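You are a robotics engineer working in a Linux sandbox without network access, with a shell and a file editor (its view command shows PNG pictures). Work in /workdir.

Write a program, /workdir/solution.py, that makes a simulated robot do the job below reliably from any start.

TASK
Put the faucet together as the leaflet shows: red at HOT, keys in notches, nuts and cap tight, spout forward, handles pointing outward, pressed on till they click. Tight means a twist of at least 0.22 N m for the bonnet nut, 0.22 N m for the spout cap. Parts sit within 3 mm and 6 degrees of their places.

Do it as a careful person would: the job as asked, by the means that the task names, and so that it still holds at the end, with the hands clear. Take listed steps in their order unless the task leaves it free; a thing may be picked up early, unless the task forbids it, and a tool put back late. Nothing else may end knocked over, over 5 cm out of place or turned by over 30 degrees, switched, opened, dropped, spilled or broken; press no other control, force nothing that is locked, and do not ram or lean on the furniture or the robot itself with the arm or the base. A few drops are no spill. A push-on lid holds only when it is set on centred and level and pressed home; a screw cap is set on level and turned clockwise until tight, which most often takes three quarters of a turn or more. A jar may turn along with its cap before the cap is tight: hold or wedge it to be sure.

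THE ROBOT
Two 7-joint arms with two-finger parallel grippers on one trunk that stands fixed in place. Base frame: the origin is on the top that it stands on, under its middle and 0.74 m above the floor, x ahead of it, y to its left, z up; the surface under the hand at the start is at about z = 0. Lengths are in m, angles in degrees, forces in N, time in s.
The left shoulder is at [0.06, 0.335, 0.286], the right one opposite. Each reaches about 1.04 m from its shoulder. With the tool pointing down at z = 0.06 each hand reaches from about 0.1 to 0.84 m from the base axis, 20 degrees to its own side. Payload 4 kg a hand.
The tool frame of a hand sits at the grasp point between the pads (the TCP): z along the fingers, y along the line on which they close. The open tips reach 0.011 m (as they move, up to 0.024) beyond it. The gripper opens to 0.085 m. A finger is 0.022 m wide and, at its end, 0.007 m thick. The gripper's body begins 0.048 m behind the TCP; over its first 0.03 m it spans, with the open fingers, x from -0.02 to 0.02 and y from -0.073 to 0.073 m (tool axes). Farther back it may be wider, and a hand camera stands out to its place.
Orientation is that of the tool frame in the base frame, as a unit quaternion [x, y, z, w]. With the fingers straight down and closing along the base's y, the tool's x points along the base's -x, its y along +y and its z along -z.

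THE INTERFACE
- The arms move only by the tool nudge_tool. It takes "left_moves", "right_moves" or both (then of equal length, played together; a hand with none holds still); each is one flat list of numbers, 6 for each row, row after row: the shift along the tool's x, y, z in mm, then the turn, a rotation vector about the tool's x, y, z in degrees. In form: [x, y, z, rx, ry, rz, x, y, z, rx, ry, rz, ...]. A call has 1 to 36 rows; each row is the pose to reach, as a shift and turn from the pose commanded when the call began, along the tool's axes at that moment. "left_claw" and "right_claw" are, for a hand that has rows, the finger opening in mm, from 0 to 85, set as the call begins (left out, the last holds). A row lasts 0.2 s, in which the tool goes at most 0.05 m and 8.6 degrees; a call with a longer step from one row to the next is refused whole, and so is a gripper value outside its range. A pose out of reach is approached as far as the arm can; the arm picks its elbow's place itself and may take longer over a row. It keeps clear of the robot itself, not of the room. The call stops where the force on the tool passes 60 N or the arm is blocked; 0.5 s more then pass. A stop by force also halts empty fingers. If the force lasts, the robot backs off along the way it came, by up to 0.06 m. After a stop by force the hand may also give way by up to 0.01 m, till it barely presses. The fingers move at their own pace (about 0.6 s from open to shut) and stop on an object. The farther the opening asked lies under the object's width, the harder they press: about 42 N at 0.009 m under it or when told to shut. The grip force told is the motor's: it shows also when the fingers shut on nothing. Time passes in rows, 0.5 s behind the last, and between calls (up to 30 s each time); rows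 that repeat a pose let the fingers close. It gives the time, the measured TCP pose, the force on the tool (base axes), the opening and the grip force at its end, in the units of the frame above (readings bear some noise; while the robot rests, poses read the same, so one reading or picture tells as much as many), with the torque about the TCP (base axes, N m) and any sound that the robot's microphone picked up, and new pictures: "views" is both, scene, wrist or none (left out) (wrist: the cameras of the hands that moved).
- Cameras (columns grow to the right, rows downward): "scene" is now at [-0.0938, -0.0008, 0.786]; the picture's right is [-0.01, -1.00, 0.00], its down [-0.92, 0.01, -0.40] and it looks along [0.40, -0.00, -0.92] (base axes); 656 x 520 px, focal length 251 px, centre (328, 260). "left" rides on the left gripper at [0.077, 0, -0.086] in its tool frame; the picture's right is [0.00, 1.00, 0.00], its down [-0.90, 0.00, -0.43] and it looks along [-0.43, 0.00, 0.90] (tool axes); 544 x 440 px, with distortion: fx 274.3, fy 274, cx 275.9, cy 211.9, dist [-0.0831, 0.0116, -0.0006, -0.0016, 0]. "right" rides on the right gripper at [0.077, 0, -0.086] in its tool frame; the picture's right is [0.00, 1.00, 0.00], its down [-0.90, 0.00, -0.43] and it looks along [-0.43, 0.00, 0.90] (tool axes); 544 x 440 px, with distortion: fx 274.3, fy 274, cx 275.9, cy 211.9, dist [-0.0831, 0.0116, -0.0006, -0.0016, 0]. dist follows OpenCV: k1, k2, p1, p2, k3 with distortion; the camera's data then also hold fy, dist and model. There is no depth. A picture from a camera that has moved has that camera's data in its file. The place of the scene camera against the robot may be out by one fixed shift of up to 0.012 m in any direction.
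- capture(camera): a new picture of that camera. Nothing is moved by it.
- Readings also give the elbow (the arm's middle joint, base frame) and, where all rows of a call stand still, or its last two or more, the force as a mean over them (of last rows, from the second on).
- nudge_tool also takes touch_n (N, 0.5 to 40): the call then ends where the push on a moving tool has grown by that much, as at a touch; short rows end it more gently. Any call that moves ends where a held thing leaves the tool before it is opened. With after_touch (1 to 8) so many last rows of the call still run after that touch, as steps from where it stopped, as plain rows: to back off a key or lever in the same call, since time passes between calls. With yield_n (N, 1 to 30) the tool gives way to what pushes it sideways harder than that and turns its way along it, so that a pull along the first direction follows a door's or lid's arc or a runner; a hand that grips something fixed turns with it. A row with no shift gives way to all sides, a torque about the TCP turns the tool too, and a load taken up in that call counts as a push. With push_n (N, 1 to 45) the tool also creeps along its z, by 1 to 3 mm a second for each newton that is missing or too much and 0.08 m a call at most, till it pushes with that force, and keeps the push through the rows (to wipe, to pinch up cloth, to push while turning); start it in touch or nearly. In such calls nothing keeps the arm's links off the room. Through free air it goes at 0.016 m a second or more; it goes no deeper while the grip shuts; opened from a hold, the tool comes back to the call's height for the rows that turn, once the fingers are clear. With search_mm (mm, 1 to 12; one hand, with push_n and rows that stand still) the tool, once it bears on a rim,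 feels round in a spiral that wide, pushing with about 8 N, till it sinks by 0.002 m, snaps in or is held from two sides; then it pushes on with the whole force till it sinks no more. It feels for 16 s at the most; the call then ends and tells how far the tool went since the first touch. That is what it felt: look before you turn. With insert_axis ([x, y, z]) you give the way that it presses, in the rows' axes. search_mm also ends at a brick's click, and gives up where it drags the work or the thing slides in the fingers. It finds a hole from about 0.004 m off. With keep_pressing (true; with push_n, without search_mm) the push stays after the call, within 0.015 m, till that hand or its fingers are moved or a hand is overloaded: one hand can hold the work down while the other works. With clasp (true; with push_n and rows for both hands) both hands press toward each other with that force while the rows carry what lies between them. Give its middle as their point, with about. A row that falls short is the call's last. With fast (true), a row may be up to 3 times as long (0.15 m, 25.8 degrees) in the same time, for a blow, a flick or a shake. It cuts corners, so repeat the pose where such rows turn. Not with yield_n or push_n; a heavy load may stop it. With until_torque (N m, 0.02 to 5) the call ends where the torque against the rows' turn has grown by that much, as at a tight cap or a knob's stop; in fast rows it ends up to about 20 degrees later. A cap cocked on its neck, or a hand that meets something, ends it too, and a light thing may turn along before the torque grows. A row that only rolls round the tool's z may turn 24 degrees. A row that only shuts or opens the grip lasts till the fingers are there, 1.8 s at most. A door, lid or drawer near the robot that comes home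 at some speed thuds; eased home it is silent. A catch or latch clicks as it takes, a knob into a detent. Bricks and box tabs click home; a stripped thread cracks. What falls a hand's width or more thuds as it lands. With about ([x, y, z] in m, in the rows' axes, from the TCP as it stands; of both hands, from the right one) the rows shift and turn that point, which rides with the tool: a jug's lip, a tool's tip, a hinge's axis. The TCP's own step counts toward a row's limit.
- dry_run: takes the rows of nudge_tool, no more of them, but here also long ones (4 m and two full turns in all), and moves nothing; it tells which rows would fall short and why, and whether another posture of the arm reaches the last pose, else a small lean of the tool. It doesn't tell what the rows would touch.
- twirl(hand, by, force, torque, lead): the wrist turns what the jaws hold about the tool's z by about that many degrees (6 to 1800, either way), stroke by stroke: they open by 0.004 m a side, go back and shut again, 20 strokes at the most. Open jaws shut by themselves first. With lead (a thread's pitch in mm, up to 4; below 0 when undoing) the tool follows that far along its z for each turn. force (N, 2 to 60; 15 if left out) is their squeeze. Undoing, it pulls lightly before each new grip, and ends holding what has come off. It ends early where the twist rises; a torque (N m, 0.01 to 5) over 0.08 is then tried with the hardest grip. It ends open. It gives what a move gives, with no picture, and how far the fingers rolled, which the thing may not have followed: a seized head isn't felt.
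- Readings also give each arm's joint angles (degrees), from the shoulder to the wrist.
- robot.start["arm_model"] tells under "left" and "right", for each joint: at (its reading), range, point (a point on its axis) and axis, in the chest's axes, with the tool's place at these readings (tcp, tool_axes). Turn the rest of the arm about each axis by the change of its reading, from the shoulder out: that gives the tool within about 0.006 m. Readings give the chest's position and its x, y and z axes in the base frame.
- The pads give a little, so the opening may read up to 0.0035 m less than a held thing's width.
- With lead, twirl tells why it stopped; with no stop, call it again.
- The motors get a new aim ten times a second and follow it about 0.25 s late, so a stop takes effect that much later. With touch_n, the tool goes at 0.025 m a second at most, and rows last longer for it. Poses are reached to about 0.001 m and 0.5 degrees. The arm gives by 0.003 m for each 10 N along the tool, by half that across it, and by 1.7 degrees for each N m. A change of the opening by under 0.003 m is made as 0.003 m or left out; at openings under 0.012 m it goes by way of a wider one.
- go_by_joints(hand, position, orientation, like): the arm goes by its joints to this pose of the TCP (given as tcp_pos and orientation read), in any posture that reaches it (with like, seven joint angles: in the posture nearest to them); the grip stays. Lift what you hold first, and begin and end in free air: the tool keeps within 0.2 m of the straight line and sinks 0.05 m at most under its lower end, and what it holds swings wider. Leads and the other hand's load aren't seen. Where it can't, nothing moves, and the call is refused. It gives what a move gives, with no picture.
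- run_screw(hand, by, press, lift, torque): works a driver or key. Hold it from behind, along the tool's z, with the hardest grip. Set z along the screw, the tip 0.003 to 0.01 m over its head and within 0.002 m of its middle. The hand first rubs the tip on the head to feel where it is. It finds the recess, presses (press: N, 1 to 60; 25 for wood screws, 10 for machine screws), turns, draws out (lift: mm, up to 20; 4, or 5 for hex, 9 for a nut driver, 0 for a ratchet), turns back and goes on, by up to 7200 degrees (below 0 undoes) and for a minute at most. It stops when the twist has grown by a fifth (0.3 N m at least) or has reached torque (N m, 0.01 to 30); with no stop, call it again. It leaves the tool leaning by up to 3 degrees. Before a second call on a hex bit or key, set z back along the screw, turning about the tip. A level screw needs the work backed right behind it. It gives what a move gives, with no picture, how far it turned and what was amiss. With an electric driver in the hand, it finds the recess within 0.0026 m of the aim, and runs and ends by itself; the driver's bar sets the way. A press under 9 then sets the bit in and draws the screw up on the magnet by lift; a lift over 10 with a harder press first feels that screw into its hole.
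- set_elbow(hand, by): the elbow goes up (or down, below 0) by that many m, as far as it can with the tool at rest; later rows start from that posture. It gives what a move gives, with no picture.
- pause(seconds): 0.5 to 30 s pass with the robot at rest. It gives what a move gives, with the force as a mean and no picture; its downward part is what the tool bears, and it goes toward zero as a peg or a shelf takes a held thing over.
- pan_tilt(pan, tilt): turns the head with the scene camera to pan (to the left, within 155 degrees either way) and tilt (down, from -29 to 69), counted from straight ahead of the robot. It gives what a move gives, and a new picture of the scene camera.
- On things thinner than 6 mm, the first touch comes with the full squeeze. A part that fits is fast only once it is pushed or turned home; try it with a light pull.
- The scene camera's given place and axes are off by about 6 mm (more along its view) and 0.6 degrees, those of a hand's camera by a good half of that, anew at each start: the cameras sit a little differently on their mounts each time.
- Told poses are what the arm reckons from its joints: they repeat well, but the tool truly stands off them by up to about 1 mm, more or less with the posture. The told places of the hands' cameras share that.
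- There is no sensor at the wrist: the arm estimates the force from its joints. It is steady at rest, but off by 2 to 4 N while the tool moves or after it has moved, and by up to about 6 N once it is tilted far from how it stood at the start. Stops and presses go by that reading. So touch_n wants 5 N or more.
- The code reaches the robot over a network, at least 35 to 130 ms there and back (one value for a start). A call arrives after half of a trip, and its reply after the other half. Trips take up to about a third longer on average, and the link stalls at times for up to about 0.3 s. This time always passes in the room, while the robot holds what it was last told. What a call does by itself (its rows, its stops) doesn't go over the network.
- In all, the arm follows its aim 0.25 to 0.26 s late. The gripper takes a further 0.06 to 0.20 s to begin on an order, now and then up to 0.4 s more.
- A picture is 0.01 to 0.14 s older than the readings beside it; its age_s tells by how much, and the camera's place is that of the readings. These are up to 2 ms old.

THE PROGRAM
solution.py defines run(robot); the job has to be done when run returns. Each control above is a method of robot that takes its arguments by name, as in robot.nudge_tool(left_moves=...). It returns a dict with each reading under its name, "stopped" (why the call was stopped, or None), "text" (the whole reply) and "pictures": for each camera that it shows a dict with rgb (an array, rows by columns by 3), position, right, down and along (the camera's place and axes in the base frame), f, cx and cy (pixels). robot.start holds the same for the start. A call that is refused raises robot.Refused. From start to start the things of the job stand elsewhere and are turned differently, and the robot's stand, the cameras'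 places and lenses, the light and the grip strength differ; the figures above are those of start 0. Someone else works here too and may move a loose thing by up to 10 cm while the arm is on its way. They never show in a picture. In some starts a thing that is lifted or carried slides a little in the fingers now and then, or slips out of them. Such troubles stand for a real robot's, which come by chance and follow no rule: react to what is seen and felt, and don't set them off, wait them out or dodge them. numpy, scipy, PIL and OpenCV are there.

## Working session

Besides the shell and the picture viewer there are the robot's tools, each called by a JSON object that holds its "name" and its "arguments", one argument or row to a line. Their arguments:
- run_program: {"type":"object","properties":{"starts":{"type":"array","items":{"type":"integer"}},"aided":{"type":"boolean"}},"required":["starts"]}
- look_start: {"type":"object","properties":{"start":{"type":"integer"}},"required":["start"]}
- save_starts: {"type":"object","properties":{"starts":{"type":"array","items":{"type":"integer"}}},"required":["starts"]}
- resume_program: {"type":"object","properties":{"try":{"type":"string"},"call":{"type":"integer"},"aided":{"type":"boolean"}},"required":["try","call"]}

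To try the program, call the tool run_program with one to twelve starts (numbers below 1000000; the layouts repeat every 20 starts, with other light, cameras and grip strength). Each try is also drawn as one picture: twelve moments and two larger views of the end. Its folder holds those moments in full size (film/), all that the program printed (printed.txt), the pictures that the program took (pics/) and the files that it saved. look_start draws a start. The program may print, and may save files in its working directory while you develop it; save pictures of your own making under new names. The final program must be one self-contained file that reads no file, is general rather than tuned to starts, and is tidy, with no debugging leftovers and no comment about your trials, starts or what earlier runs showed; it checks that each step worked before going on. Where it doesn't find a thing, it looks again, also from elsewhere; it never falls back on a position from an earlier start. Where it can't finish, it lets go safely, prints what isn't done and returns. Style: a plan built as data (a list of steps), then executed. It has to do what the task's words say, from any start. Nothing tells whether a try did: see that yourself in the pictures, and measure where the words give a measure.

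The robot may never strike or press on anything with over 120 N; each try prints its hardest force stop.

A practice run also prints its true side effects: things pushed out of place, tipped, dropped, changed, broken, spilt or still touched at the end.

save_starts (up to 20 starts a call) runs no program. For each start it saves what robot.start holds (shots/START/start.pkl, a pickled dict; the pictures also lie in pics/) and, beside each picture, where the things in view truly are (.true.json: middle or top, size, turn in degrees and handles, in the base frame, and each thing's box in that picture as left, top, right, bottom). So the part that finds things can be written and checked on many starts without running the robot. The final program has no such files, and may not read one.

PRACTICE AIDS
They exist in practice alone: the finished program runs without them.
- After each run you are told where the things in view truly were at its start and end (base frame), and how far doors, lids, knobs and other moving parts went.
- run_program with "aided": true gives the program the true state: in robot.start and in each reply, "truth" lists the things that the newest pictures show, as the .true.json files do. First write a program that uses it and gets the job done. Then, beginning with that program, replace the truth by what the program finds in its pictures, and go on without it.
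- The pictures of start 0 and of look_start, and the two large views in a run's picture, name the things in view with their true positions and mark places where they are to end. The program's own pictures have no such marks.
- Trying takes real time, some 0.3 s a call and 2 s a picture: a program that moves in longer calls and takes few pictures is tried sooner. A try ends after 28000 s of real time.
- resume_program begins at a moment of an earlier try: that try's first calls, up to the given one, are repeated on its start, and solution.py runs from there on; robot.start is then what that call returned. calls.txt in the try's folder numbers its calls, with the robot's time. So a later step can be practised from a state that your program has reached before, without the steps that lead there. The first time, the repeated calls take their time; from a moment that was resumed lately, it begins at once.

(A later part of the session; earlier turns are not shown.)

```bash
cd /workdir && cat src/k_job.py src/f_arm.py; cat dev/trace.py dev/lib.py
```

```text
# ---------------------------------------------------------------- the job

ATTEMPTS = 10


class Job:
    """Carries out steps. Each action first looks at how things are, so it can be repeated after a setback."""

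    def __init__(self, robot):
        parts = [spout(), handle('red'), handle('blue'), cartridge('red'), cartridge('blue'), cap(), nut(), nut(),
                 ring(), diverter()]
        self.bench = Bench(robot, parts)
        self.rig, self.hands, self.surveyed, self.done = self.bench.rig, Hands(self.bench), False, {}

    def place(self, step):
        return self.bench.body.pose @ shift(0, step.socket.middle[1], step.height * MM) @ turn(Z, step.yaw or 0)

    def part(self, step):
        """Of the parts with the step's name, the one nearest to its place."""
        named = [part for part in self.bench.parts if part.name == step.part and part.pose is not None]
        named = [part for part in named if self.done.get(part, step.socket) is step.socket]
        if not named:
            raise Setback(f'the {step.part} is not in sight')
        return min(named, key=lambda part: apart(part.pose, self.place(step))[0])

    def misturn(self, part, step):
        return 0 if step.yaw is None else wrapped(yaw_of(self.place(step)) - yaw_of(part.pose))

    def is_in_place(self, part, step):
        offset = (part.pose - self.place(step))[:3, 3]
        return (length(offset[:2]) < 4 * MM and offset[2] < SEATED and tilt_of(part.pose) < 6
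                and abs(self.misturn(part, step)) < step.leeway)

    def fit(self, step):
        """Takes the part to its place."""
        for _ in range(7):
            part = self.part(step)
            key_seen = self.bench.inspect(part)
            part.fitted = self.is_in_place(part, step)
            if part.fitted:
                return
            move = Planner(self.bench, part).next_move(shift(z=step.drop * MM) @ self.place(step), key_seen)
            if move is None:
                self.make_room(part)
                continue
            self.hands.pick_up(part, move)
            if move.final:
                self.hands.insert(move, step.socket)
                part.pose, part.fitted = shift(z=-step.drop * MM) @ move.target, True
            else:
                self.hands.set_down(move.arm, move.target, move.place)
        raise Setback(f'the {step.part} does not stay in its place')

    def make_room(self, part):
        """Takes away the loose part that is nearest to one that no hand can get at."""
        def distance(other):
            return other.distance(carry_back(other.pose, part.centre[None]))[0]

        others = [other for other in self.bench.placed(part) if other.grasps and not other.fitted]
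        if others and distance(other := min(others, key=distance)) < 0.1:
            self.bench.inspect(other)
            planner = Planner(self.bench, other)
            spots = planner.free_spots(self.bench.body.centre * (1, 1, 0))
            move = planner.move_aside([spot for spot in spots if length(spot - part.centre) > other.reach + 0.1])
            if move:
                self.hands.pick_up(other, move)
                self.hands.set_down(move.arm, move.target, move.place)
                return
        raise Setback(f'no hand can get at the {part.name}')

    def screw(self, step):
        self.hands.screw(self.part(step))

    def press(self, step):
        self.hands.press(self.part(step))

    def aim(self, step):
        """Swivels the part until it points the right way."""
        part = self.part(step)
        for _ in range(3):
            self.bench.inspect(part)
            if abs(self.misturn(part, step)) < step.leeway:
                return
            self.hands.swivel(part, self.misturn(part, step))
        raise Setback(f'the {step.part} does not point the right way')

    def survey(self, _):
        self.bench.survey()
        self.surveyed = True

    def clear(self, _=None):
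        """Frees both hands and raises them."""
        for arm in sorted(self.rig.arms, key=lambda arm: (arm.load is None, -arm.tool[2, 3])):
            if arm.load:
                self.hands.unload(arm)
            self.rig.park(arm)

    def recover(self, step):
        """Starts afresh: with free hands and a new look at where the loose parts are.
        A part that was lost right over its socket is first looked for in it."""
        near = min(self.rig.arms, key=lambda arm: arm.tool[2, 3]).tool[:3, 3]
        self.clear()
        for part in self.bench.missing():
            if part.lost_at is not None:
                near = carry(part.lost_at, part.middle)
                if part.name == step.part and length((part.lost_at - self.place(step))[:2, 3]) < 8 * MM:
                    part.pose, part.fitted = self.place(step), True
        if self.surveyed:
            self.bench.search_again(near)

    def carry_out(self, step):
        self.rig.sounds = ''
        for attempt in range(ATTEMPTS):
            try:
                if attempt:
                    self.recover(step)
                for action in step.actions:
                    action(self, step)
            except Setback as setback:
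                print(f'{step.words}: {setback}')
            else:
                if step.part:
                    self.done[self.part(step)] = step.socket
                return True
        return False


@dataclass
class Step:
    """One step of the leaflet. The part's foot is to be at height (mm) on the socket, its x turned by yaw from the
    body's to within leeway; it is let go drop (mm) higher."""
    words: str
    actions: tuple
    part: str = None
    socket: Thing = None
    height: float = 0
    yaw: float = None
    leeway: float = 4
    drop: float = 0


PLAN = [
    Step('find the faucet and its parts', (Job.survey,)),
    Step('red cartridge into HOT, key in the notch', (Job.fit,), 'red cartridge', HOT_SEAT, 72, -90, 12),
    Step('blue cartridge into COLD, key in the notch', (Job.fit,), 'blue cartridge', COLD_SEAT, 72, 90, 12),
    Step('bonnet nut tight at HOT', (Job.fit, Job.screw), 'bonnet nut', HOT_SEAT, 92),
    Step('bonnet nut tight at COLD', (Job.fit, Job.screw), 'bonnet nut', COLD_SEAT, 92),
    Step('diverter into the post', (Job.fit,), 'diverter', POST, 114),
    Step('bearing ring over the post', (Job.fit,), 'bearing ring', POST, 72, drop=16),
    Step('spout over the post', (Job.fit,), 'spout', POST, 80, yaw=183, leeway=20),
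    Step('spout cap tight', (Job.fit, Job.screw), 'spout cap', POST, 134),
    Step('spout forward', (Job.aim,), 'spout', POST, 80, yaw=180, leeway=3),
    Step('red handle clicked on at HOT, outward', (Job.fit, Job.press), 'red handle', HOT_STEM, 114.7, yaw=90),
    Step('blue handle clicked on at COLD, outward', (Job.fit, Job.press), 'blue handle', COLD_STEM, 114.7, yaw=-90),
    Step('hands clear', (Job.clear,)),
]


def run(robot):
    job = Job(robot)
    for index, step in enumerate(PLAN):
        if not job.carry_out(step):
            job.carry_out(PLAN[-1])
            print('Not done:', '; '.join(left.words for left in PLAN[index:-1] or [step]))
            return
    print('The faucet is put together.')

# ---------------------------------------------------------------- arms and hands

UPPER_ARM, FOREARM, WRIST_TO_TCP = 0.4208, 0.3143, 0.3095
JOINT_RANGES = np.array([(-168, 168), (-120, 120), (-168, 168), (18, 143), (-110, 110), (12, 113), (-169, 169)])
WIDE_OPEN = 0.085


def hand_balls(opening):
    """The hand as rows of (x, y, z, radius) in the tool frame."""
    inner, tips, share = opening / 2 / MM, tip_reach(opening) / MM, opening / WIDE_OPEN
    finger = [(x, inner + 3.5, tips - back, 3.6) for x in (-7.5, -2.5, 2.5, 7.5) for back in (3.5, 9, 14)]
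    finger += [(x, inner + 6, tips - back, 6.3) for x in (-7, 0, 7) for back in (20, 28, 36)]
    finger += [(x, inner + 8, tips - 47, 9) for x in (-10, 0, 10)] + [(x, inner + 22, tips - 51, 10) for x in (-5, 5)]
    knuckle = np.array([0, 55 + 7 * share, -64 - 24 * share, 13])
    finger += [knuckle, (knuckle + (0, inner + 22, tips - 51, 13)) / 2]
    middle = [(0, y, -68, 20) for y in (-30, -10, 10, 30)] + [(0, 0, z, 42) for z in (-105, -135)]
    return np.vstack([finger, np.array(finger) * (1, -1, 1, 1), middle]) * MM


WRIST_BALLS = np.array([(83, 0, -100, 30), (52, 0, -128, 26), (52, -20, -168, 32), (52, 20, -168, 32),
                        (0, 0, -180, 50), (0, 0, -225, 52), (0, 0, -270, 56), (0, 0, -310, 60)]) * MM


class Arm:
    """One arm's kinematics and its last readings. Joint angles are mirrored so that both arms count alike."""

    def __init__(self, name, side):
        self.name, self.side, self.shoulder = name, side, np.array([0.06, side * 0.335, 0.286])
        self.signs = np.array([-side, 1, side, 1, side, 1, side])
        self.camera = Camera()
        self.tool = self.aim = self.joints = self.opening = self.force = None
        self.load = self.grip = self.first_grip = None
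        self.trail = []

    def read(self, reply):
        rotation = Rotation.from_quat(reply[f'{self.name}_orientation']).as_matrix()
        self.tool = frame(reply[f'{self.name}_tcp_pos'], rotation)
        self.joints = np.array(reply[f'{self.name}_joint angles']) * self.signs
        self.opening = reply[f'{self.name}_width']
        self.force = np.array(reply[f'{self.name}_force'])

    def posture(self, tool, twist=0.0, checked=True):
        """Joint angles that reach a tool pose with the given third joint, or None."""
        way = carry(tool, -WRIST_TO_TCP * Z) - self.shoulder
        cosine = (way @ way - UPPER_ARM ** 2 - FOREARM ** 2) / (2 * UPPER_ARM * FOREARM)
        elbow, third = np.arccos(np.clip(cosine, -1, 1)), np.radians(twist)
        ahead, aside = FOREARM * np.sin(elbow) * np.array([np.cos(third), np.sin(third)])
        out = np.sqrt(max(way[:2] @ way[:2] - aside ** 2, 0))
        first = np.arctan2(way[1], way[0]) - np.arctan2(aside, out)
        second = np.arctan2(out, way[2]) - np.arctan2(ahead, UPPER_ARM + FOREARM * np.cos(elbow))
        upper = np.degrees([first, second, third, elbow])
        rest = (turn(Z, upper[0]) @ turn(Y, upper[1]) @ turn(Z, twist) @ turn(Y, upper[3])).T @ tool
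        wrist = np.degrees([np.arctan2(rest[1, 2], rest[0, 2]), np.arccos(np.clip(rest[2, 2], -1, 1)),
                            np.arctan2(-rest[2, 1], rest[2, 0])])
        joints = np.r_[upper, wrist]
        reached = out > 0.1 and np.all((joints >= JOINT_RANGES[:, 0]) & (joints <= JOINT_RANGES[:, 1]))
        before_mast = -self.side * joints[0] < np.interp(joints[1], (35, 55), (100, 80))
        return joints if reached and before_mast or not checked else None

    def skeleton(self, joints):
        """Elbows, wrists and tool poses for rows of joint angles."""
        upper = Rotation.from_euler('ZYZ', joints[:, :3], degrees=True)
        fore = upper * Rotation.from_euler('Y', joints[:, 3:4], degrees=True)
        hand = fore * Rotation.from_euler('ZYZ', joints[:, 4:] + (0, 0, 180), degrees=True)
        elbows = self.shoulder + upper.apply(UPPER_ARM * Z)
        wrists = elbows + fore.apply(FOREARM * Z)
        tools = np.tile(np.eye(4), (len(joints), 1, 1))
        tools[:, :3, :3], tools[:, :3, 3] = hand.as_matrix(), wrists + hand.apply(WRIST_TO_TCP * Z)
        return elbows, wrists, tools

    def link_balls(self, joints):
        """Upper arm and forearm as balls, for rows of joint angles."""
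        elbows, wrists, _ = self.skeleton(joints)
        centres = [self.shoulder + share * (elbows - self.shoulder) for share in np.linspace(0.45, 1, 5)]
        centres += [elbows + share * (wrists - elbows) for share in (0.2, 0.4, 0.6, 0.8)]
        return np.concatenate([np.stack(centres, 1), np.full((len(joints), len(centres), 1), 0.062)], -1)

    def balls(self, wrist=True):
        """The arm as it stands now."""
        local = np.vstack([hand_balls(self.opening), WRIST_BALLS[0 if wrist else len(WRIST_BALLS):]])
        links = self.link_balls(self.joints[None])[0]
        root = np.linspace(np.r_[self.shoulder, 0.075], links[0], 4)[:-1]
        return np.vstack([placed(self.tool[None], local)[0], links, root])


def placed(poses, balls):
    """The balls at each of the poses."""
    centres = balls[:, :3] @ poses[:, :3, :3].transpose(0, 2, 1) + poses[:, None, :3, 3]
    return np.concatenate([centres, np.broadcast_to(balls[:, 3:], (*centres.shape[:2], 1))], -1)


def load_balls(thing, grip):
    """A thing that is held at the pose grip, as balls in the tool frame."""
    points = carry(grip, thinned(thing.skin[:, :3], 90))
    return np.c_[points, np.full(len(points), MM)]


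class Room:
    """The table, the walls (rows of outward normal and distance) and the things, as obstacles."""

    def __init__(self, things):
        self.things, self.walls = things, []

    def gaps(self, balls, ignore=(), table=True):
        """The free space round each of the balls, up to 5 cm."""
        centres, radii = balls.reshape(-1, 4)[:, :3], balls.reshape(-1, 4)[:, 3]
        gaps = np.minimum(centres[:, 2] - radii if table else 1, np.full(len(radii), 0.05))
        for wall in self.walls:
            gaps = np.minimum(gaps, wall[3] - centres @ wall[:3] - radii)
        for thing in self.things:
            if thing.pose is not None and thing not in ignore:
                near = np.flatnonzero(length(centres - thing.centre) - radii < thing.reach + 0.05)
                if len(near):
                    gap = thing.distance(carry_back(thing.pose, centres[near])) - radii[near] - thing.berth
                    gaps[near] = np.minimum(gaps[near], gap)
        return gaps.reshape(balls.shape[:-1])

# ---- development tracing (not part of the final program)
import functools, pickle, resource, time
np.set_printoptions(precision=1, suppress=True, linewidth=200)
_WALL = globals().get('_WALL', 5000)
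class _T: w0 = time.time(); spent = {}; t = 0; truth = {}; log = open('trace.txt', 'w'); n = 0; job = None; views = []
def _say(*a):
    print(f'{_T.t:6.1f} #{_T.n}', *a, file=_T.log, flush=True)
class _Robot:
    def __init__(s, r): s.r = r; s.start = r.start; s.Refused = r.Refused; s.see(r.start)
    def see(s, reply):
        seen = {}
        for t in reply.get('truth') or []: seen.setdefault(t['name'], []).append(t)
        if reply.get('pictures'): _T.truth = seen
    def __getattr__(s, name):
        def call(**kw):
            w, t = time.time(), _T.t
            if w - _T.w0 > _WALL: raise SystemExit('out of test time')
            try: reply = getattr(s.r, name)(**kw)
            except s.r.Refused as e:
                _say('REFUSED', name, e); raise
            _T.n += 1; _T.t = reply.get('time_s', _T.t); s.see(reply)
            _T.spent[name] = _T.spent.get(name, 0) + np.array([1, time.time() - w, _T.t - t])
            if reply.get('stopped') or reply.get('heard') or name == 'twirl':
                _say('   ', name, str(reply.get('stopped'))[:70].replace('the force on the tool changed by as mu', 'touch'), reply.get('heard') or '', reply.get('fingers rolled', ''), *[reply.get(h + '_force') for h in ('left', 'right') if h + '_moves' in kw])
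            return reply
        return call
def _err(part, pose):
    n = {'red handle': 'hot handle', 'blue handle': 'cold handle', 'diverter': 'diverter valve'}.get(part.name, part.name)
    if pose is None or n not in _T.truth: return ''
    c = carry(pose, part.middle); t = min(_T.truth[n], key=lambda t: length(np.array(t['centre']) - c))
    yaw = t['yaw'] + (90 if 'body' in n else 180 if 'handle' in n else -90 if n == 'spout' else 0)
    return f"err{(c - t['centre']) * 1000} tilt {tilt_of(pose):.0f}/{t['tilt']}" + ('' if part.round and not part.key else f' yaw {wrapped(yaw_of(pose) - yaw):.1f}')
def _wrap(cls, name, after):
    f = getattr(cls, name)
    @functools.wraps(f)
    def g(*a, **k):
        r = f(*a, **k); after(r, *a); return r
    setattr(cls, name, g)
def _state(b):
    return dict(poses=[t.pose for t in b.room.things], fitted=[t.fitted for t in b.room.things], walls=b.room.walls, table=b.table and (b.table.shapes[0].centre, b.table.shapes[0].half, b.table.pose),
                cams={n: (c.error, c.table_tone) for n, c in (('left', b.rig.arms[0].camera), ('right', b.rig.arms[1].camera), ('scene', b.rig.head))},
                arms=[(a.tool, a.joints, a.opening, a.load and b.parts.index(a.load), a.grip) for a in b.rig.arms], body_poses={a.name: p for a, p in b.body_poses.items()}, truth=_T.truth, n=_T.n)
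def _viewed(v, rig, picture, arm=None):
    if _T.job:
        v.index = len(_T.views); _T.views.append(dict(cam=arm.name if arm else 'scene', **_state(_T.job.bench)))
_wrap(Rig, 'view', _viewed)
def _v(v): return f'v{getattr(v, "index", -1)}'
_last = {}
_wrap(Bench, 'measure', lambda r, b, p, pose, views: _last.update(score=r[0], views=views))
_wrap(Bench, 'inspect', lambda r, b, p: _say('  inspect', p.name, *map(_v, _last['views']), f"{_last['score']:.2f}", 'at', p.pose[:3, 3] * 1000, f'tilt {tilt_of(p.pose):.0f}', '' if r else 'NOKEY', _err(p, p.pose)))
_wrap(Bench, 'confirm', lambda r, b, p, v: _say('  confirm', _v(v), f'{agreement(p, p.pose, [v], b.screens(p))[0][0]:.2f}', _err(p, p.pose)))
_wrap(Bench, 'locate_socket', lambda r, b, s, a, v: _say('  socket', (r - b.body_poses[a])[:3, 3] * 1000, f'{agreement(b.body, r, [v], [t for t in b.parts if t.pose is not None])[0][0]:.2f}', _err(b.body, r)))
_wrap(Bench, 'find_parts', lambda r, b, *a: _say('  found; missing', [p.name for p in b.missing()], f'v{len(_T.views) - 1} cpu {time.process_time():.0f}'))
_wrap(Planner, 'next_move', lambda m, p, *a: _say('  move NONE') if m is None else _say('  move', m.arm.name, 'final' if m.final else f'to {m.target[:3, 3] * 1000} tilt {tilt_of(m.target):.0f}', f'cost {m.cost:.1f} lean {tilt_of(m.pick.tool @ DOWN):.0f}>{tilt_of(m.place.tool @ DOWN):.0f} open {m.pick.opening * 1000:.0f}'))
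_wrap(Bench, 'rummage', lambda r, b, p, spot, views: _say('    rummage', p.name, *map(_v, views), spot * 1000, f'{r[0]:.2f}', _err(p, r[1])))
_wrap(Hands, 'lower', lambda r, *a: _say(f'  lowered {r * 1000:.1f}'))
_wrap(Hands, 'close_on', lambda r, h, p, a, g, s: _say('  closed', f'{a.opening * 1000:.1f}/{g.width * 1000:.1f}'))
_cg = Bench.check_grip
def _check(b, arm, v):
    old = arm.grip; _cg(b, arm, v); p = arm.load; pose = arm.tool @ arm.grip
    _say('  grip', _v(v), f'{confidence(p, pose, [v], b.screens(p)):.2f} z {pose[2, 3] * 1000:.1f} moved', difference(arm.grip, old) * [1e3, 1e3, 1e3, 57, 57, 57], _err(p, pose))
Bench.check_grip = _check
_co = Job.carry_out
def _carry(job, step):
    _T.job = job; _say(step.words.upper(), f'[wall {time.time() - _T.w0:.0f} cpu {time.process_time():.0f} rss {resource.getrusage(0).ru_maxrss // 1024}]'); r = _co(job, step)
    pickle.dump(_T.views, open('views.pkl', 'wb')); return r
Job.carry_out = _carry
_si = Setback.__init__
def _setback(s, *a): _si(s, *a); _say('SETBACK', *a)
Setback.__init__ = _setback
_run = run
def run(robot):
    try: _run(_Robot(robot))
    except SystemExit as e: _say(e); print(e)
    finally: pickle.dump(_T.views, open('views.pkl', 'wb')); _say('END', f'wall {time.time() - _T.w0:.0f} cpu {time.process_time():.0f}', {k: v.round().tolist() for k, v in _T.spent.items()})
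import glob,json,pickle,os,sys,time
os.environ["OMP_NUM_THREADS"]=os.environ["OPENBLAS_NUM_THREADS"]="1"
_src=''.join(open(f).read() for f in sorted(glob.glob('/workdir/src/*.py')))
exec(compile(_src,'/tmp/all.py','exec')); open('/tmp/all.py','w').write(_src)
np.set_printoptions(precision=2,suppress=True,linewidth=200)
def load(png):
    d=json.load(open(png[:-4]+'.json')); d['rgb']=cv2.imread(png)[:,:,::-1].copy(); d['file']=png; return d
def save(f,im): cv2.imwrite(f,np.ascontiguousarray(im[:,:,::-1]))
def truth(s):
    T={}
    for c in ('scene','left','right'):
        for t in json.load(open(f'/workdir/shots/{s}/pics/000_{c}.true.json'))['things']: T[(t['name'],tuple(t['centre']))]=t
    return list(T.values())
def tiles(ims,cols):
    H=max(i.shape[0] for i in ims); W=max(i.shape[1] for i in ims)
    ims=[cv2.copyMakeBorder(i,0,H-i.shape[0]+2,0,W-i.shape[1]+2,0) for i in ims]
    while len(ims)%cols: ims.append(np.zeros_like(ims[0]))
    return np.vstack([np.hstack(ims[i:i+cols]) for i in range(0,len(ims),cols)])
def overlay(v,things,size=380,spots=False,pad=1.25,gain=1.3,draw=True):
    if not isinstance(things,list): things=[things]
    t=things[0]; uv=v.project(carry(t.pose,t.skin[::7,:3])); lo,hi=uv.min(0),uv.max(0); c=(lo+hi)/2; w=max(hi-lo)*pad+6; s=size/w
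    M=np.array([[s,0,size/2-s*c[0]],[0,s,size/2-s*c[1]]]); im=cv2.warpAffine(v.rgb,M,(size,size),flags=cv2.INTER_CUBIC)
    im=np.clip(im*float(gain),0,255).astype(np.uint8)
    if draw:
      for t in things:
        e,sp,col=t.seen_from(v.eye,t.pose,400)
        for p in (v.project(e[:,:3])-c)*s+size/2: cv2.circle(im,tuple(np.round(np.clip(p,-9999,9999)*16).astype(int)),10,(0,255,0),-1,cv2.LINE_AA,4)
        if spots:
            for p in (v.project(sp)-c)*s+size/2: cv2.circle(im,tuple(np.round(p).astype(int)),1,(255,0,255),-1)
    return im
def make(name):
    return {'red cartridge':lambda:cartridge('red'),'blue cartridge':lambda:cartridge('blue'),'diverter valve':diverter,'bearing ring':ring,'spout':spout,'bonnet nut':nut,'hot handle':lambda:handle('red'),'cold handle':lambda:handle('blue'),'spout cap':cap,'leaflet':leaflet,'faucet parts board':board,'faucet body':body}[name]()
def true_pose(t,th):
    n=t['name']; yaw=t['yaw']+(90 if n in('leaflet','faucet parts board','faucet body') else 180 if 'handle' in n else -90 if n=='spout' else 0)
    if n=='leaflet': return frame([*t['centre'][:2],0])@turn(Z,yaw)@shift(-.101)@th.rests[0]
    return frame(t['centre'])@turn(Z,yaw)@frame(-th.middle)
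def world(s):
    out=[]
    for t in truth(s):
        th=make(t['name']); th.pose=true_pose(t,th); th.true=t; out.append(th)
    return out
RUNS={int(d.split('start')[1]):d for d in sorted(glob.glob('/workdir/runs/01[123]_start*')) if os.path.exists(d+'/log.pkl')}
def dataset(s,cal=True):
    """views (with .tag,.cam) of a collected run, truth world, cameras"""
    d=RUNS[s]; log=pickle.load(open(d+'/log.pkl','rb')); fs=[f for f in sorted(glob.glob(d+'/pics/*.png')) if not os.path.basename(f).startswith('000')]
    arms=[Arm('left',1),Arm('right',-1)]; cams={'left':arms[0].camera,'right':arms[1].camera,'scene':Camera()}; V=[]
    for f,l in zip(fs,log):
        for a,(t,j,o) in zip(arms,l['arms']): a.tool,a.joints,a.opening=t,j,o
        v=View(load(f),cams[l['cam']],np.vstack([a.balls(wrist=a.name!=l['cam']) for a in arms])); v.tag,v.cam,v.file=l['tag'],l['cam'],f; V.append(v)
    if cal and os.path.exists(d+'/cal.pkl'):
        for k,e in pickle.load(open(d+'/cal.pkl','rb')).items(): cams[k].error=e
    return V,world(s%20),cams
def named(W,n): return [t for t in W if t.name==n][0]
class _Fake:
    def __init__(s): s.start=pickle.load(open('/workdir/shots/0/start.pkl','rb'))
class Replay:
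    """views and bench states of a traced run"""
    def __init__(s,d):
        s.d=glob.glob(f'/workdir/runs/{d}')[-1]; s.S=pickle.load(open(s.d+'/views.pkl','rb'))
        s.fs=[f for f in sorted(glob.glob(s.d+'/pics/*.png'),key=lambda f:int(os.path.basename(f).split('_')[0])) if not os.path.basename(f).startswith('000')]
        s.job=Job(_Fake()); s.b=s.job.bench; s.rig=s.b.rig; s.arms={a.name:a for a in s.rig.arms}
    def state(s,i):
        S=s.S[i]; b=s.b
        for t,p,f in zip(b.room.things,S['poses'],S['fitted']): t.pose,t.fitted=p,f
        b.room.walls=S['walls']; b.body_poses={s.arms[n]:p for n,p in S['body_poses'].items()}
        if S['table']:
            c,h,p=S['table']; b.table=Thing('table',[Block('table',*np.c_[c-h,c+h]/MM)]); b.table.pose=p
        for n,c in (('left',s.rig.arms[0].camera),('right',s.rig.arms[1].camera),('scene',s.rig.head)): c.error,c.table_tone=S['cams'][n]
        for a,(t,j,o,l,g) in zip(s.rig.arms,S['arms']): a.tool,a.aim,a.joints,a.opening,a.load,a.grip=t,t,j,o,None if l is None else b.parts[l],g
        return s.arms.get(S['cam'])
    def view(s,i):
        a=s.state(i); assert s.S[i]['cam'] in s.fs[i],(s.S[i]['cam'],s.fs[i]); v=s.rig.view(load(s.fs[i]),a); v.arm=a; return v
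    def views(s,ids,state=None):
        V=[s.view(i) for i in ids]; s.state(ids[-1] if state is None else state); return V
    def part(s,n): return [p for p in s.b.parts if p.name.startswith(n)][0]
def held(R,i,size=300,pad=1.6,draw=True,nxt=False):
    g=R.S[i+1]['arms'] if nxt else None
    v=R.view(i); a=v.arm; t=a.load; t.pose=a.tool@(g[a.name=='right'][4] if nxt else a.grip)
    im=overlay(v,[t],size,pad=pad,draw=False)
    uv=v.project(carry(t.pose,t.skin[::7,:3])); lo,hi=uv.min(0),uv.max(0); c=(lo+hi)/2; s=size/(max(hi-lo)*pad+6)
    if draw:
        for p in (v.project(showing(t,t.pose,v,R.b.screens(t),400)[0][:,:3])-c)*s+size/2: cv2.circle(im,tuple(np.round(p*16).astype(int)),9,(0,255,0),-1,cv2.LINE_AA,4)
    cv2.putText(im,str(i),(3,14),0,.5,(255,255,0)); t.pose=None; return im
```

```bash
cd /workdir && cat src/d_view.py src/e_match.py; cat /tmp/t70.py; cat /tmp/t66.py
```

```text
# ---------------------------------------------------------------- pictures

CAMERA_MOUNT = shift(0.077, 0, -0.086) @ turn(Y, -25.48) @ turn(Z, 90)
TONE_MIX = np.float32([[0.3, 0.5, 0.2], [1, 0, -1], [-0.5, 1, -0.5]])
POWER = 1.6
COLOURS = {  # middle and spread of brightness, warmth and greenness, counted from the table's
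    'table': ((-0.1, 0, 0), (0.5, 0.04, 0.016)),
    'wood': ((0.05, 0.58, -0.02), (0.45, 0.12, 0.028)),
    'brown': ((-0.35, 0.62, -0.06), (0.3, 0.14, 0.04)),
    'brass': ((-0.3, 1.15, 0.21), (0.7, 0.35, 0.09)),
    'red': ((-0.6, 1.0, -0.42), (0.6, 0.32, 0.12)),
    'blue': ((-0.6, -0.62, -0.15), (0.6, 0.26, 0.07)),
    'white': ((0.4, 0.14, -0.07), (0.45, 0.1, 0.026)),
    'pale': ((0.15, 0.14, -0.06), (0.55, 0.09, 0.024)),
    'chrome': ((0.35, 0.16, -0.06), (0.5, 0.09, 0.025)),
    'dark': ((-0.75, 0.03, -0.075), (0.3, 0.08, 0.028)),
}


class Camera:
    """What is known about one camera: how it truly sits against its told place, and how it renders the table."""

    def __init__(self):
        self.error = np.eye(4)
        self.table_tone = np.float32([4.7, 0.03, 0.09])


def sample(image, pixels, interpolation=cv2.INTER_LINEAR):
    """The image's values at a table of pixel positions."""
    return cv2.remap(image, pixels.astype(np.float32, copy=False), None, interpolation)


class View:
    """A picture, with the pose of its camera and the parts of the robot that are in it."""

    def __init__(self, picture, camera, robot_balls=np.empty((0, 4))):
        self.rgb, self.camera = np.ascontiguousarray(picture['rgb'], np.uint8), camera
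        axes = Rotation.from_matrix(np.array([picture['right'], picture['down'], picture['along']]).T)
        self.told = frame(picture['position'], axes.as_matrix())
        self.focal = np.array([picture['f'], picture.get('fy', picture['f'])])
        self.middle = np.array([picture['cx'], picture['cy']])
        self.lens = picture.get('dist', np.zeros(5))
        self.colour_weight = 0.4
        self.size = np.array(self.rgb.shape[1::-1])
        self.robot_depth = np.full(self.rgb.shape[:2], 9.0, np.float32)
        depths = carry_back(self.pose, robot_balls[:, :3])[:, 2]
        for i in np.argsort(-depths):
            if depths[i] > robot_balls[i, 3]:
                centre = np.round(self.project(robot_balls[i, :3])).astype(int).tolist()
                cv2.circle(self.robot_depth, centre, int(self.focal[0] * robot_balls[i, 3] / depths[i]), depths[i], -1)

    @property
    def pose(self):
        return self.told @ self.camera.error

    @property
    def eye(self):
        return self.pose[:3, 3]

    def project(self, points):
        local = carry_back(self.pose, points)
        depth = np.maximum(local[..., 2], MM)
        x, y = local[..., 0] / depth, local[..., 1] / depth
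        k1, k2, p1, p2, k3 = self.lens
        rr = np.minimum(x * x + y * y, 2.5)
        swell = 1 + rr * (k1 + rr * (k2 + rr * k3))
        bent = [x * swell + 2 * p1 * x * y + p2 * (rr + 2 * x * x), y * swell + 2 * p2 * x * y + p1 * (rr + 2 * y * y)]
        return np.stack(bent, -1) * self.focal + self.middle

    def shows(self, points):
        """Which points are in the picture and not behind the robot."""
        pixels, depths = self.project(points), carry_back(self.pose, points)[..., 2]
        column, row = np.moveaxis(np.clip(pixels + 0.5, 0, self.size - 1).astype(int), -1, 0)
        within = np.all((pixels > 3) & (pixels < self.size - 4), -1)
        return within & (depths > 0.03) & (depths < self.robot_depth[row, column])

    def beside(self, things):
        """Per pixel: 1 where none of the things is."""
        free = np.ones(self.rgb.shape[:2], np.uint8)
        for thing, shape in ((thing, shape) for thing in things for shape in thing.shapes):
            points = carry(thing.pose, np.vstack([shape.edges, thinned(shape.skin, 300)])[:, :3])
            local = carry_back(self.pose, points)
            ahead = local[:, 2] > 0.65 * length(local[:, :2])
            if ahead.any() and shape.distance(carry_back(thing.pose, self.eye[None])) > 0:
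                cv2.fillConvexPoly(free, cv2.convexHull(np.round(self.project(points[ahead])).astype(np.int32)), 0)
        return cv2.erode(free, np.ones((5, 5)))

    def pixel_size(self, points):
        return length(points - self.eye) / self.focal[0]

    def tones(self):
        """Per pixel: log brightness, warmth (red against blue) and greenness, counted from the table's."""
        tones = np.log(cv2.GaussianBlur(self.rgb.astype(np.float32), (0, 0), 0.8) + 12) @ TONE_MIX.T
        bright, warm, green = tones[::3, ::3].reshape(-1, 3).T
        table = (bright > 4.1) & (np.abs(warm) < 0.2) & (green > 0.05)
        if table.mean() > 0.02:
            self.camera.table_tone = np.median([bright[table], warm[table], green[table]], 1)
        return tones - self.camera.table_tone

    def differs_from(self, other):
        """Per pixel: how much the picture differs from one taken from the same place; 1 is more than a shadow does."""
        change = self.tones() - other.tones()
        change -= cv2.resize(cv2.medianBlur(cv2.resize(change, None, fx=0.1, fy=0.1), 5), self.size.tolist())
        return cv2.morphologyEx(length(change / np.float32([0.24, 0.14, 0.06])), cv2.MORPH_OPEN, np.ones((2, 2)))

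    @cached_property
    def colour_maps(self):
        """For each of COLOURS, per pixel, from 0 to 255: how well it matches. Chrome may mirror almost any."""
        tones, maps = self.tones(), {}
        for colour, (middle, spread) in COLOURS.items():
            near = 1 / (1 + (length((tones - np.float32(middle)) / np.float32(spread)) / 2) ** 4)
            if colour == 'chrome':
                near = (0.65 + 0.35 * near) * (1 - maps['wood'])
            maps[colour] = near * (1 - maps.get('table', 0))
        return {colour: (255 * near).astype(np.uint8) for colour, near in maps.items()}

    def likeness(self, colour, pixels):
        """How well the picture matches a colour at a table of pixel positions, from 0 to 1."""
        return sample(self.colour_maps[colour], pixels) / np.float32(255)

    @lru_cache(maxsize=5)
    def lines(self):
        """Per pixel: the direction of an edge there, as a vector at twice its angle; sharp, blurred and more so."""
        dx, dy = self.slopes()
        xx, yy, xy = (cv2.GaussianBlur(np.einsum('ijk,ijk->ij', a, b), (0, 0), 0.6)
                      for a, b in ((dx, dx), (dy, dy), (dx, dy)))
        floor = 0.018 ** 2 + 2 * np.median((xx + yy)[::3, ::3])
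        field = np.stack([xx - yy, 2 * xy], -1) / (xx + yy + floor)[..., None]
        return [field] + [cv2.GaussianBlur(field, (0, 0), blur) for blur in (1.5, 3.5)]

    @lru_cache(maxsize=5)
    def slopes(self):
        """The picture's gradients to the right and downward, as shares of the brightness round about."""
        light = cv2.GaussianBlur(cv2.LUT(self.rgb, np.arange(256, dtype=np.float32) ** POWER), (0, 0), 0.6)
        level = cv2.GaussianBlur(light @ np.float32([1, 1, 1]) / 3, (0, 0), 6)[..., None] + 15 ** POWER
        mixed = light @ (TONE_MIX.T * np.float32([1, 0.8, 1.5]))
        return [cv2.Scharr(mixed, -1, *way) / (32 * POWER * level) for way in ((1, 0), (0, 1))]

    def normals(self, edges):
        """The unit normals of model edges in the picture."""
        way = unit(self.project(edges[:, :3] + 0.1 * MM * edges[:, 3:]) - self.project(edges[:, :3]))
        return np.c_[way[:, 1], -way[:, 0]]

    def edge_offsets(self, points, normals, reach):
        """How many pixels along its normal each point is from the likeliest edge, and how clear that edge is."""
        steps = np.arange(-reach - 0.5, reach + 0.6, 0.5)
        pixels = self.project(points)[:, None] + normals[:, None] * steps[:, None]
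        dx, dy = (sample(slope, pixels, cv2.INTER_CUBIC) for slope in self.slopes())
        nx, ny = normals.T[:, :, None, None]
        across, along = length(dx * nx + dy * ny), length(dx * ny - dy * nx)
        before, here, after = across[:, :-2], across[:, 1:-1], across[:, 2:]
        clear = np.maximum(here - 1.5 * along[:, 1:-1], 0) * ((here >= before) & (here > after))
        best = np.argmax(np.sqrt(clear) * np.exp(-0.7 * (steps[1:-1] / reach) ** 2), 1)
        before, here, after, clear = (a[np.arange(len(points)), best] for a in (before, here, after, clear))
        offsets = steps[best + 1] + 0.25 * (before - after) / np.minimum(before - 2 * here + after, -1e-6)
        return np.clip(offsets, -reach - 1, reach + 1), clear ** 2 / (clear ** 2 + 0.03 ** 2)


# ---------------------------------------------------------------- matching models to pictures

def slack(shifts=(0, 0, 0), turns=(0, 0, 0), axes=np.eye(3)):
    """The ways in which a pose may be off, one in each column: by mm along and by degrees about the axes."""
    ways = block_diag(axes * np.multiply(shifts, MM), axes * np.radians(turns))
    return ways[:, ways.any(0)]


def showing(thing, pose, view, screens=(), count=200):
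    """The edges, spots and spot colours of a thing that neither the robot nor one of the screens hides in a view."""
    edges, spots, colours = thing.seen_from(view.eye, pose, count)
    points = np.vstack([edges[:, :3], spots])
    shows = view.shows(points)
    for screen in screens:
        shows[shows] = ~screen.hides(carry_back(screen.pose, points[shows]), carry_back(screen.pose, view.eye))
    on_edge, on_spot = shows[:len(edges)], shows[len(edges):]
    return edges[on_edge], spots[on_spot], colours[on_spot]


def edge_equations(edges, view, reach):
    """For each edge point: its distance to the picture's edge, how that changes as it moves, and its weight."""
    points, normals = edges[:, :3], view.normals(edges)
    offsets, clear = view.edge_offsets(points, normals, reach)
    moved = view.project(points[:, None] + 0.1 * MM * np.eye(3)) - view.project(points)[:, None]
    gradients = np.einsum('ijk,ik->ij', moved, normals) / (0.1 * MM)
    covered = len(np.unique(np.round(view.project(points) / 4), axis=0))
    return offsets, gradients, clear * covered / len(points)


def robust_solution(table, spread, pull, scale):
    """The change within spread of pull that best solves rows of (offset, weight, gradient), discounting outliers."""
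    offsets, weights, rows = table[:, 0], table[:, 1], table[:, 2:] @ spread
    prior, amounts = np.linalg.lstsq(spread, pull, rcond=None)[0], np.zeros(spread.shape[1])
    for width in np.geomspace(3 * scale, scale, 5):
        trusted = rows.T * weights / (1 + ((offsets - rows @ amounts) / width) ** 2) ** 2
        amounts = np.linalg.solve(trusted @ rows + np.eye(len(amounts)), trusted @ offsets + prior)
    return spread @ amounts


def fit(thing, pose, views, spread, screens=(), reaches=(4, 3, 2, 1.5), expected=None, pivot=None):
    """The pose near the given one at which the thing's edges lie on those in the views."""
    expected, pivot = pose if expected is None else expected, thing.middle if pivot is None else pivot
    for reach in reaches:
        equations = [np.empty((0, 8))]
        for view in views:
            edges = showing(thing, pose, view, screens, 300)[0]
            if len(edges):
                offsets, gradients, weights = edge_equations(edges, view, reach)
                levers = edges[:, :3] - carry(pose, pivot)
                equations.append(np.c_[offsets, weights, gradients, np.cross(levers, gradients)])
        change = robust_solution(np.vstack(equations), spread, difference(expected, pose, pivot), reach / 2)
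        pose = displaced(pose, change, pivot)
    return pose


def sighting(thing, pose, view, reach):
    """Rows of (offset, weight, change with the thing's pose, change with the camera's) for the thing's edges."""
    edges = showing(thing, pose, view, count=600)[0]
    if not len(edges):
        return np.empty((0, 14))
    offsets, gradients, weights = edge_equations(edges, view, reach)
    axes, points = view.pose[:3, :3], edges[:, :3]
    return np.c_[offsets, weights, gradients, np.cross(points - pose[:3, 3], gradients),
                 -gradients @ axes, -np.cross(points - view.eye, gradients) @ axes]


def aim_by_fingers(fingers, views):
    """Shifts a hand's camera to where its open fingers show that it is."""
    found = []
    for view, spread in itertools.product(views, (3, 5)):
        tool = view.told @ invert(CAMERA_MOUNT)
        pose = polish(fingers, tool, [view], slack((spread,) * 3), blurs=(2, 2, 1, 1, 0))
        found.append((agreement(fingers, pose, [view])[0][0], (tool - pose)[:3, 3] @ view.pose[:3, :3]))
    views[0].camera.error = views[0].camera.error @ frame(max(found, key=lambda each: each[0])[1])


def calibrate(thing, views, spread, fingers=None):
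    """Finds the pose of a fixed thing together with the mounting error of the camera that took the views.
    The told place of each view, and that of the fingers in it, may be a little off on its own."""
    camera, expected = views[0].camera, thing.pose
    own = [slack((0.4, 0.4, 0.4), (0.1, 0.1, 0.1))] * len(views) + [slack((0.2, 0.2, 0.2), (0.3, 0.3, 0.1))] * bool(fingers)
    spread = block_diag(spread, slack((3, 3, 5), (0.45, 0.45, 0.45)), *own)
    for reach in (8, 6, 4, 3, 2, 1.5, 1.5):
        tables = [sighting(thing, thing.pose, view, reach) for view in views]
        singly = [table[:, 2:8] for table in tables]
        if fingers:
            table = np.vstack([sighting(fingers, view.told @ invert(CAMERA_MOUNT), view, reach) for view in views])
            table[:, 2:8] = 0
            about_tool = np.cross(table[:, 8:11], invert(CAMERA_MOUNT)[:3, 3])
            tables, singly = tables + [table], singly + [np.c_[table[:, 8:11], table[:, 11:] + about_tool]]
        pull = np.r_[difference(expected, thing.pose), difference(np.eye(4), camera.error), np.zeros(6 * len(own))]
        change = robust_solution(np.c_[np.vstack(tables), block_diag(*singly)], spread, pull, reach / 2)
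        thing.pose = displaced(thing.pose, change[:6])
        camera.error = camera.error @ displaced(np.eye(4), change[6:12])


def agreement(thing, pose, views, screens=(), changes=np.zeros((1, 6)), blur=0):
    """How well the views agree with the thing at each change of a pose (0 to 1), and how many pixels say so.
    In blurred views, edges or colours may each give a lead; in sharp ones, both have to agree."""
    centre, turns = carry(pose, thing.middle), Rotation.from_rotvec(changes[:, 3:]).as_matrix()
    total, amount = np.zeros(len(changes)), 0
    for view in views:
        edges, spots, colours = showing(thing, pose, view, screens, 110)
        if len(edges) < 6:
            continue
        points = np.vstack([edges[:, :3], spots])
        pixels = view.project((points - centre) @ turns.transpose(0, 2, 1) + centre + changes[:, None, :3])
        nx, ny = view.normals(edges).T
        along = sample(view.lines()[blur], pixels[:, :len(edges)]) * np.c_[nx * nx - ny * ny, 2 * nx * ny]
        score = along.sum(2).mean(1)
        if len(spots):
            weight, hues = view.colour_weight, np.mean([
                view.likeness(colour, pixels[:, len(edges):][:, colours == colour]).mean(1)
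                for colour in set(colours)], 0)
            either, both = (1 - weight) * score + weight * hues, np.maximum(score, 0) ** (1 - weight) * hues ** weight
            score = either if blur else both
        covered = len(np.unique(np.round(view.project(edges[:, :3]) / 2), axis=0))
        total, amount = total + covered * score, amount + covered
    return total / max(amount, 1), amount


def polish(thing, pose, views, spread, screens=(), blurs=(2, 1, 1, 0), pivot=None):
    """Climbs from a rough pose to a nearby one that agrees better with the views."""
    random = np.random.default_rng(0)
    for blur in blurs:
        changes = random.normal(size=(300, spread.shape[1])) @ spread.T
        changes[0] = 0
        if pivot is not None:
            changes[:, :3] += np.cross(changes[:, 3:], pose[:3, :3] @ (thing.middle - pivot))
        scores = agreement(thing, pose, views, screens, changes, blur)[0]
        pose, spread = displaced(pose, changes[np.argmax(scores)], thing.middle), 0.5 * spread
    return pose


def confidence(thing, pose, views, screens=(), blur=0):
    """The agreement, discounted where little of the thing shows."""
    score, amount = agreement(thing, pose, views, screens, blur=blur)
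    return score[0] * amount / (amount + 0.5 * thing.reach / MM)


def overspill(thing, pose, views, screens):
    """How much of the thing's main colour shows just outside its outline, where no screen accounts for it."""
    found = [np.zeros(10)]
    for view in views if thing.colour != 'chrome' else ():
        points, tangents = np.hsplit(showing(thing, pose, view, screens, 60)[0], 2)
        aside = unit(np.cross(tangents, view.eye - points)) * (1.5 * MM + 2.5 * view.pixel_size(points))[:, None]
        rays = np.vstack([points + aside, points - aside]) - view.eye
        behind = view.eye - rays * view.eye[2] / np.minimum(rays[:, 2:], -MM)
        behind = behind[view.shows(behind)]
        for other, place in [(thing, pose)] + [(screen, screen.pose) for screen in screens]:
            behind = behind[~other.hides(carry_back(place, behind), carry_back(place, view.eye))]
        if len(behind):
            found.append(view.likeness(thing.colour, view.project(behind)[None])[0])
    return np.concatenate(found).mean()


def merit(thing, pose, views, screens, blur=0):
    """The confidence, less what speaks for there being more of the thing than its outline holds."""
    return confidence(thing, pose, views, screens, blur) - max(overspill(thing, pose, views, screens) - 0.12, 0)


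def find_key(thing, pose, views):
    """The pose, turned about the thing's axis so that its white key is where the views show it, or None."""
    spins, top = np.arange(0, 360, 3), thing.key.middle + (0.7 * MM, 0, thing.key.shapes[0].half[2])
    local, evidence = np.array([carry(turn(Z, spin), top) for spin in spins]), 0
    for view in views:
        points = carry(pose, np.array([local, local * (1.4, 1.4, 1)]))
        pale, beyond = np.log(sample(view.rgb.min(2) + np.float32(12), view.project(points)))
        contrast = np.clip(pale - np.max([np.roll(pale, 7), np.roll(pale, -7), beyond], 0), -0.1, 0.5)
        evidence = evidence + contrast * view.shows(points[0]) * ~thing.hides(local, carry_back(pose, view.eye))
    evidence = evidence + np.roll(evidence, 1) + np.roll(evidence, -1)
    if evidence.max() < 0.4:
        return None
    core = Thing('core', thing.shapes)
    core.pose, about_axis = pose, slack(turns=(0, 0, 4), axes=pose[:3, :3])
    return fit(thing.key, pose @ turn(Z, spins[np.argmax(evidence)]), views, about_axis, [core], (2, 1.5), pivot=0 * Z)


def best_views(point, views, count=3):
    return sorted((view for view in views if view.shows(point)), key=lambda view: view.pixel_size(point))[:count]


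class Relief:
    """The heights of the things' tops round a point."""
    PITCH, CELLS = 2 * MM, 160

    def __init__(self, things, centre):
        self.corner, self.heights = centre[:2] - self.PITCH * self.CELLS / 2, np.zeros((self.CELLS, self.CELLS))
        for thing in things:
            points = carry(thing.pose, thing.skin[:, :3])
            np.maximum.at(self.heights, self.cells(points), np.where(points[:, 2] < 0.18, points[:, 2], 0))
        self.heights = cv2.morphologyEx(self.heights, cv2.MORPH_CLOSE, np.ones((3, 3)))

    def cells(self, points):
        places = np.clip((points[..., :2] - self.corner) / self.PITCH, 0, self.CELLS - 1).astype(int)
        return places[..., 0], places[..., 1]

    def at(self, points):
        return self.heights[self.cells(points)]


class Map:
    """Views merged into maps, seen from above, of how well each colour shows at each height over the ground."""

    def __init__(self, things, views, masks, area, pitch, ground):
        axes = [np.arange(low, high, pitch) for low, high in zip(*area)]
        self.views, self.masks, self.pitch, self.shape = views, masks, pitch, (len(axes[0]), len(axes[1]))
        self.cells = grid(*axes, [0])
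        self.cells[:, 2] = ground(self.cells)
        self.colours, self.layers = {'chrome'} | {shape.colour for thing in things for shape in thing.shapes}, {}

    def layer(self, level):
        """The map of each colour at one height."""
        if level not in self.layers:
            points, totals, trusts = self.cells + level * 2 * self.pitch * Z, dict.fromkeys(self.colours, 0), 0.1
            for view, mask in zip(self.views, self.masks):
                pixels = view.project(points).reshape(*self.shape, 2).astype(np.float32)
                sharpness = (view.shows(points) * (4 * MM / view.pixel_size(points)) ** 2).reshape(self.shape)
                trust = sample(mask, pixels) * sharpness.astype(np.float32)
                trusts += trust
                for colour in totals:
                    totals[colour] += trust * view.likeness(colour, pixels)
            self.layers[level] = {colour: np.pad(total / trusts, 60) for colour, total in totals.items()}
        return self.layers[level]

    def mean_over(self, points, colour):
        """For each cell: the colour's mean likeness at the points, counted from that cell."""
        places = np.round(points / self.pitch * (1, 1, 0.5) + (60, 60, 0)).astype(int)
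        rows, columns = self.shape
        return sum(self.layer(k)[colour][i:i + rows, j:j + columns] for i, j, k in places) / len(places)

    def blobs(self):
        """The spots at which something shows that is neither table nor wood, and how clearly."""
        shares = np.max([cv2.GaussianBlur(self.layer(level)['chrome'], (0, 0), 2) for level in (1, 2, 3)], 0)
        shares = shares[60:-60, 60:-60].copy()
        peaks = np.flatnonzero((shares == cv2.dilate(shares, np.ones((15, 15)))) & (shares > 0.25))
        return self.cells[peaks] + 0.015 * Z, shares.flat[peaks]

    def likely_poses(self, thing, rest, yaws=(0, 360)):
        """Yields poses at which the maps show the colours of the thing in one of its rests, the best first."""
        rest, found, given = frame(-carry(rest, thing.middle) * (1, 1, 0)) @ rest, [], []
        points, normals = carry(rest, thing.skin[:, :3]), thing.skin[:, 3:] @ rest[:3, :3].T
        telling = normals[:, 2] > np.where(thing.colours == 'chrome', 0.85, -0.3)
        groups = {colour: thinned((points - MM * normals)[telling & (thing.colours == colour)], 23)
                  for colour in set(thing.colours[telling])}
        main = max(groups, key=lambda colour: np.sum(thing.colours == colour))
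        around = points + normals * (1, 1, 0) * (self.pitch + 6 * MM)
        apart_enough = thing.distance(carry_back(rest, around)) > self.pitch + 4 * MM
        halo = thinned(around[(thing.colours == main) & apart_enough], 32)
        symmetric = thing.round and abs(rest[2, 2]) > 0.99
        for yaw in [0] if symmetric else np.arange(*yaws, np.degrees(2.5 * self.pitch / thing.reach)):
            spin = turn(Z, yaw)
            shares = {colour: self.mean_over(carry(spin, spots), colour) for colour, spots in groups.items()}
            shares[main] -= 0.7 * self.mean_over(carry(spin, halo), main)
            scores = np.prod([np.maximum(share, 0) + 0.04 for share in shares.values()], 0) ** (1 / len(shares))
            peaks = np.flatnonzero((scores == cv2.dilate(scores, np.ones((9, 9)))) & (scores > 0.1))
            found += [(scores.flat[peak], frame(self.cells[peak]) @ spin @ rest) for peak in peaks]
        for _, pose in sorted(found, key=lambda each: -each[0]):
            near = [other for other in given if length(carry(pose - other, thing.middle)) < 4 * self.pitch]
            if len(near) < 3 and all(apart(pose, other)[1] > 50 for other in near):
                given.append(pose)
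                yield pose
exec(open('/workdir/dev/lib.py').read())
import re
NM={'red handle':'hot handle','blue handle':'cold handle','diverter':'diverter valve'}
for run in sorted(glob.glob('/workdir/runs/017_start*')):
    R=Replay(os.path.basename(run)); b=R.b; sc=[k for k in range(len(R.S)) if R.S[k]['cam']=='scene']
    ends=[int(m[1]) for l in open(run+'/trace.txt') if (m:=re.search(r'found; missing .* v(\d+)',l))]
    out=[]; E=[]
    for n,(i,e) in enumerate(zip(sc,ends)):
        if e+1>=len(R.S): break
        v=R.view(i); st=min(i+2,e); V=R.views([i+1,st]) if n else []; R.state(st); b.views=[v]+V
        if n:
            old=b.board.pose,b.leaflet.pose; b.measure_furniture(); fur=b.board.pose,b.leaflet.pose
            E.append('%.0f/%.0f'%tuple(1000*length(carry(o-f,t.middle)) for o,f,t in zip(old,fur,(b.board,b.leaflet))))
        if n>1:
            b.changes=b.find_changes(); sp=b.changed_spots(); miss=[p.name for p in b.missing()]
            T=R.S[i+1]['truth']; tr=[np.array(t['centre']) for m in set(miss) for t in T.get(NM.get(m,m),[]) if all(length(np.array(t['centre'])-p.centre)>.008 for p in b.parts if p.pose is not None)]
            out.append(f"{i}:"+','.join(str(next((k for k,s in enumerate(sp) if length((s-t)[:2])<.03),'MISS')) for t in tr)+f'/{len(sp)}')
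        R.state(e+1)
        if n: b.board.pose,b.leaflet.pose=fur
        b.overviews[1:]=b.overviews[1:][-2:]
        if n: b.overviews.append((v,{t:t.pose for t in b.room.things}))
    print(run[-7:],*out,'| moved',*E)
exec(open('/workdir/dev/lib.py').read())
R=Replay('017_start1'); V=R.views((130,131),132); d=R.part('div'); b=R.b
t=R.S[132]['truth']['diverter valve'][0]; print(t)
best=[]
for yaw in range(0,360,10):
    p=frame(t['centre'])@turn(Z,yaw)@turn(Y,90)@frame(-d.middle); p=polish(d,p,V,slack((2,2,0),(0,0,4)),(),(1,1,0)); best.append((confidence(d,p,V),yaw,p))
s,yaw,p=max(best,key=lambda r:r[0]); print(s,yaw,b.measure(d,p,V)[0])
s2,p2=b.rummage(d,d.centre,V); ims=[]
for q in (p,p2):
    d.pose=q; ims+=[overlay(v,d,250,pad=1.6,gain=1) for v in V]
    print([round(float(agreement(d,q,V,blur=k)[0][0]),2) for k in (0,1,2)],agreement(d,q,V)[1])
save('/tmp/a.png',tiles(ims,4))
def plan(run,st,name,k):
    R=Replay(run); R.state(st); b=R.b; p=R.part(name); t=time.time(); step=PLAN[k]
    m=Planner(b,p).next_move(R.job.place(step),False)
    print(run,st,name,None if m is None else (m.arm.name,(m.target[:3,3]*1000).round(),round(tilt_of(m.target)),round(m.cost,1),round(tilt_of(m.pick.tool@DOWN))),'%.0fs'%(time.time()-t))
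plan('017_start3',112,'div',5); plan('017_start8',115,'div',5); plan('017_start13',26,'red c',1); plan('017_start1',28,'red c',1)
```

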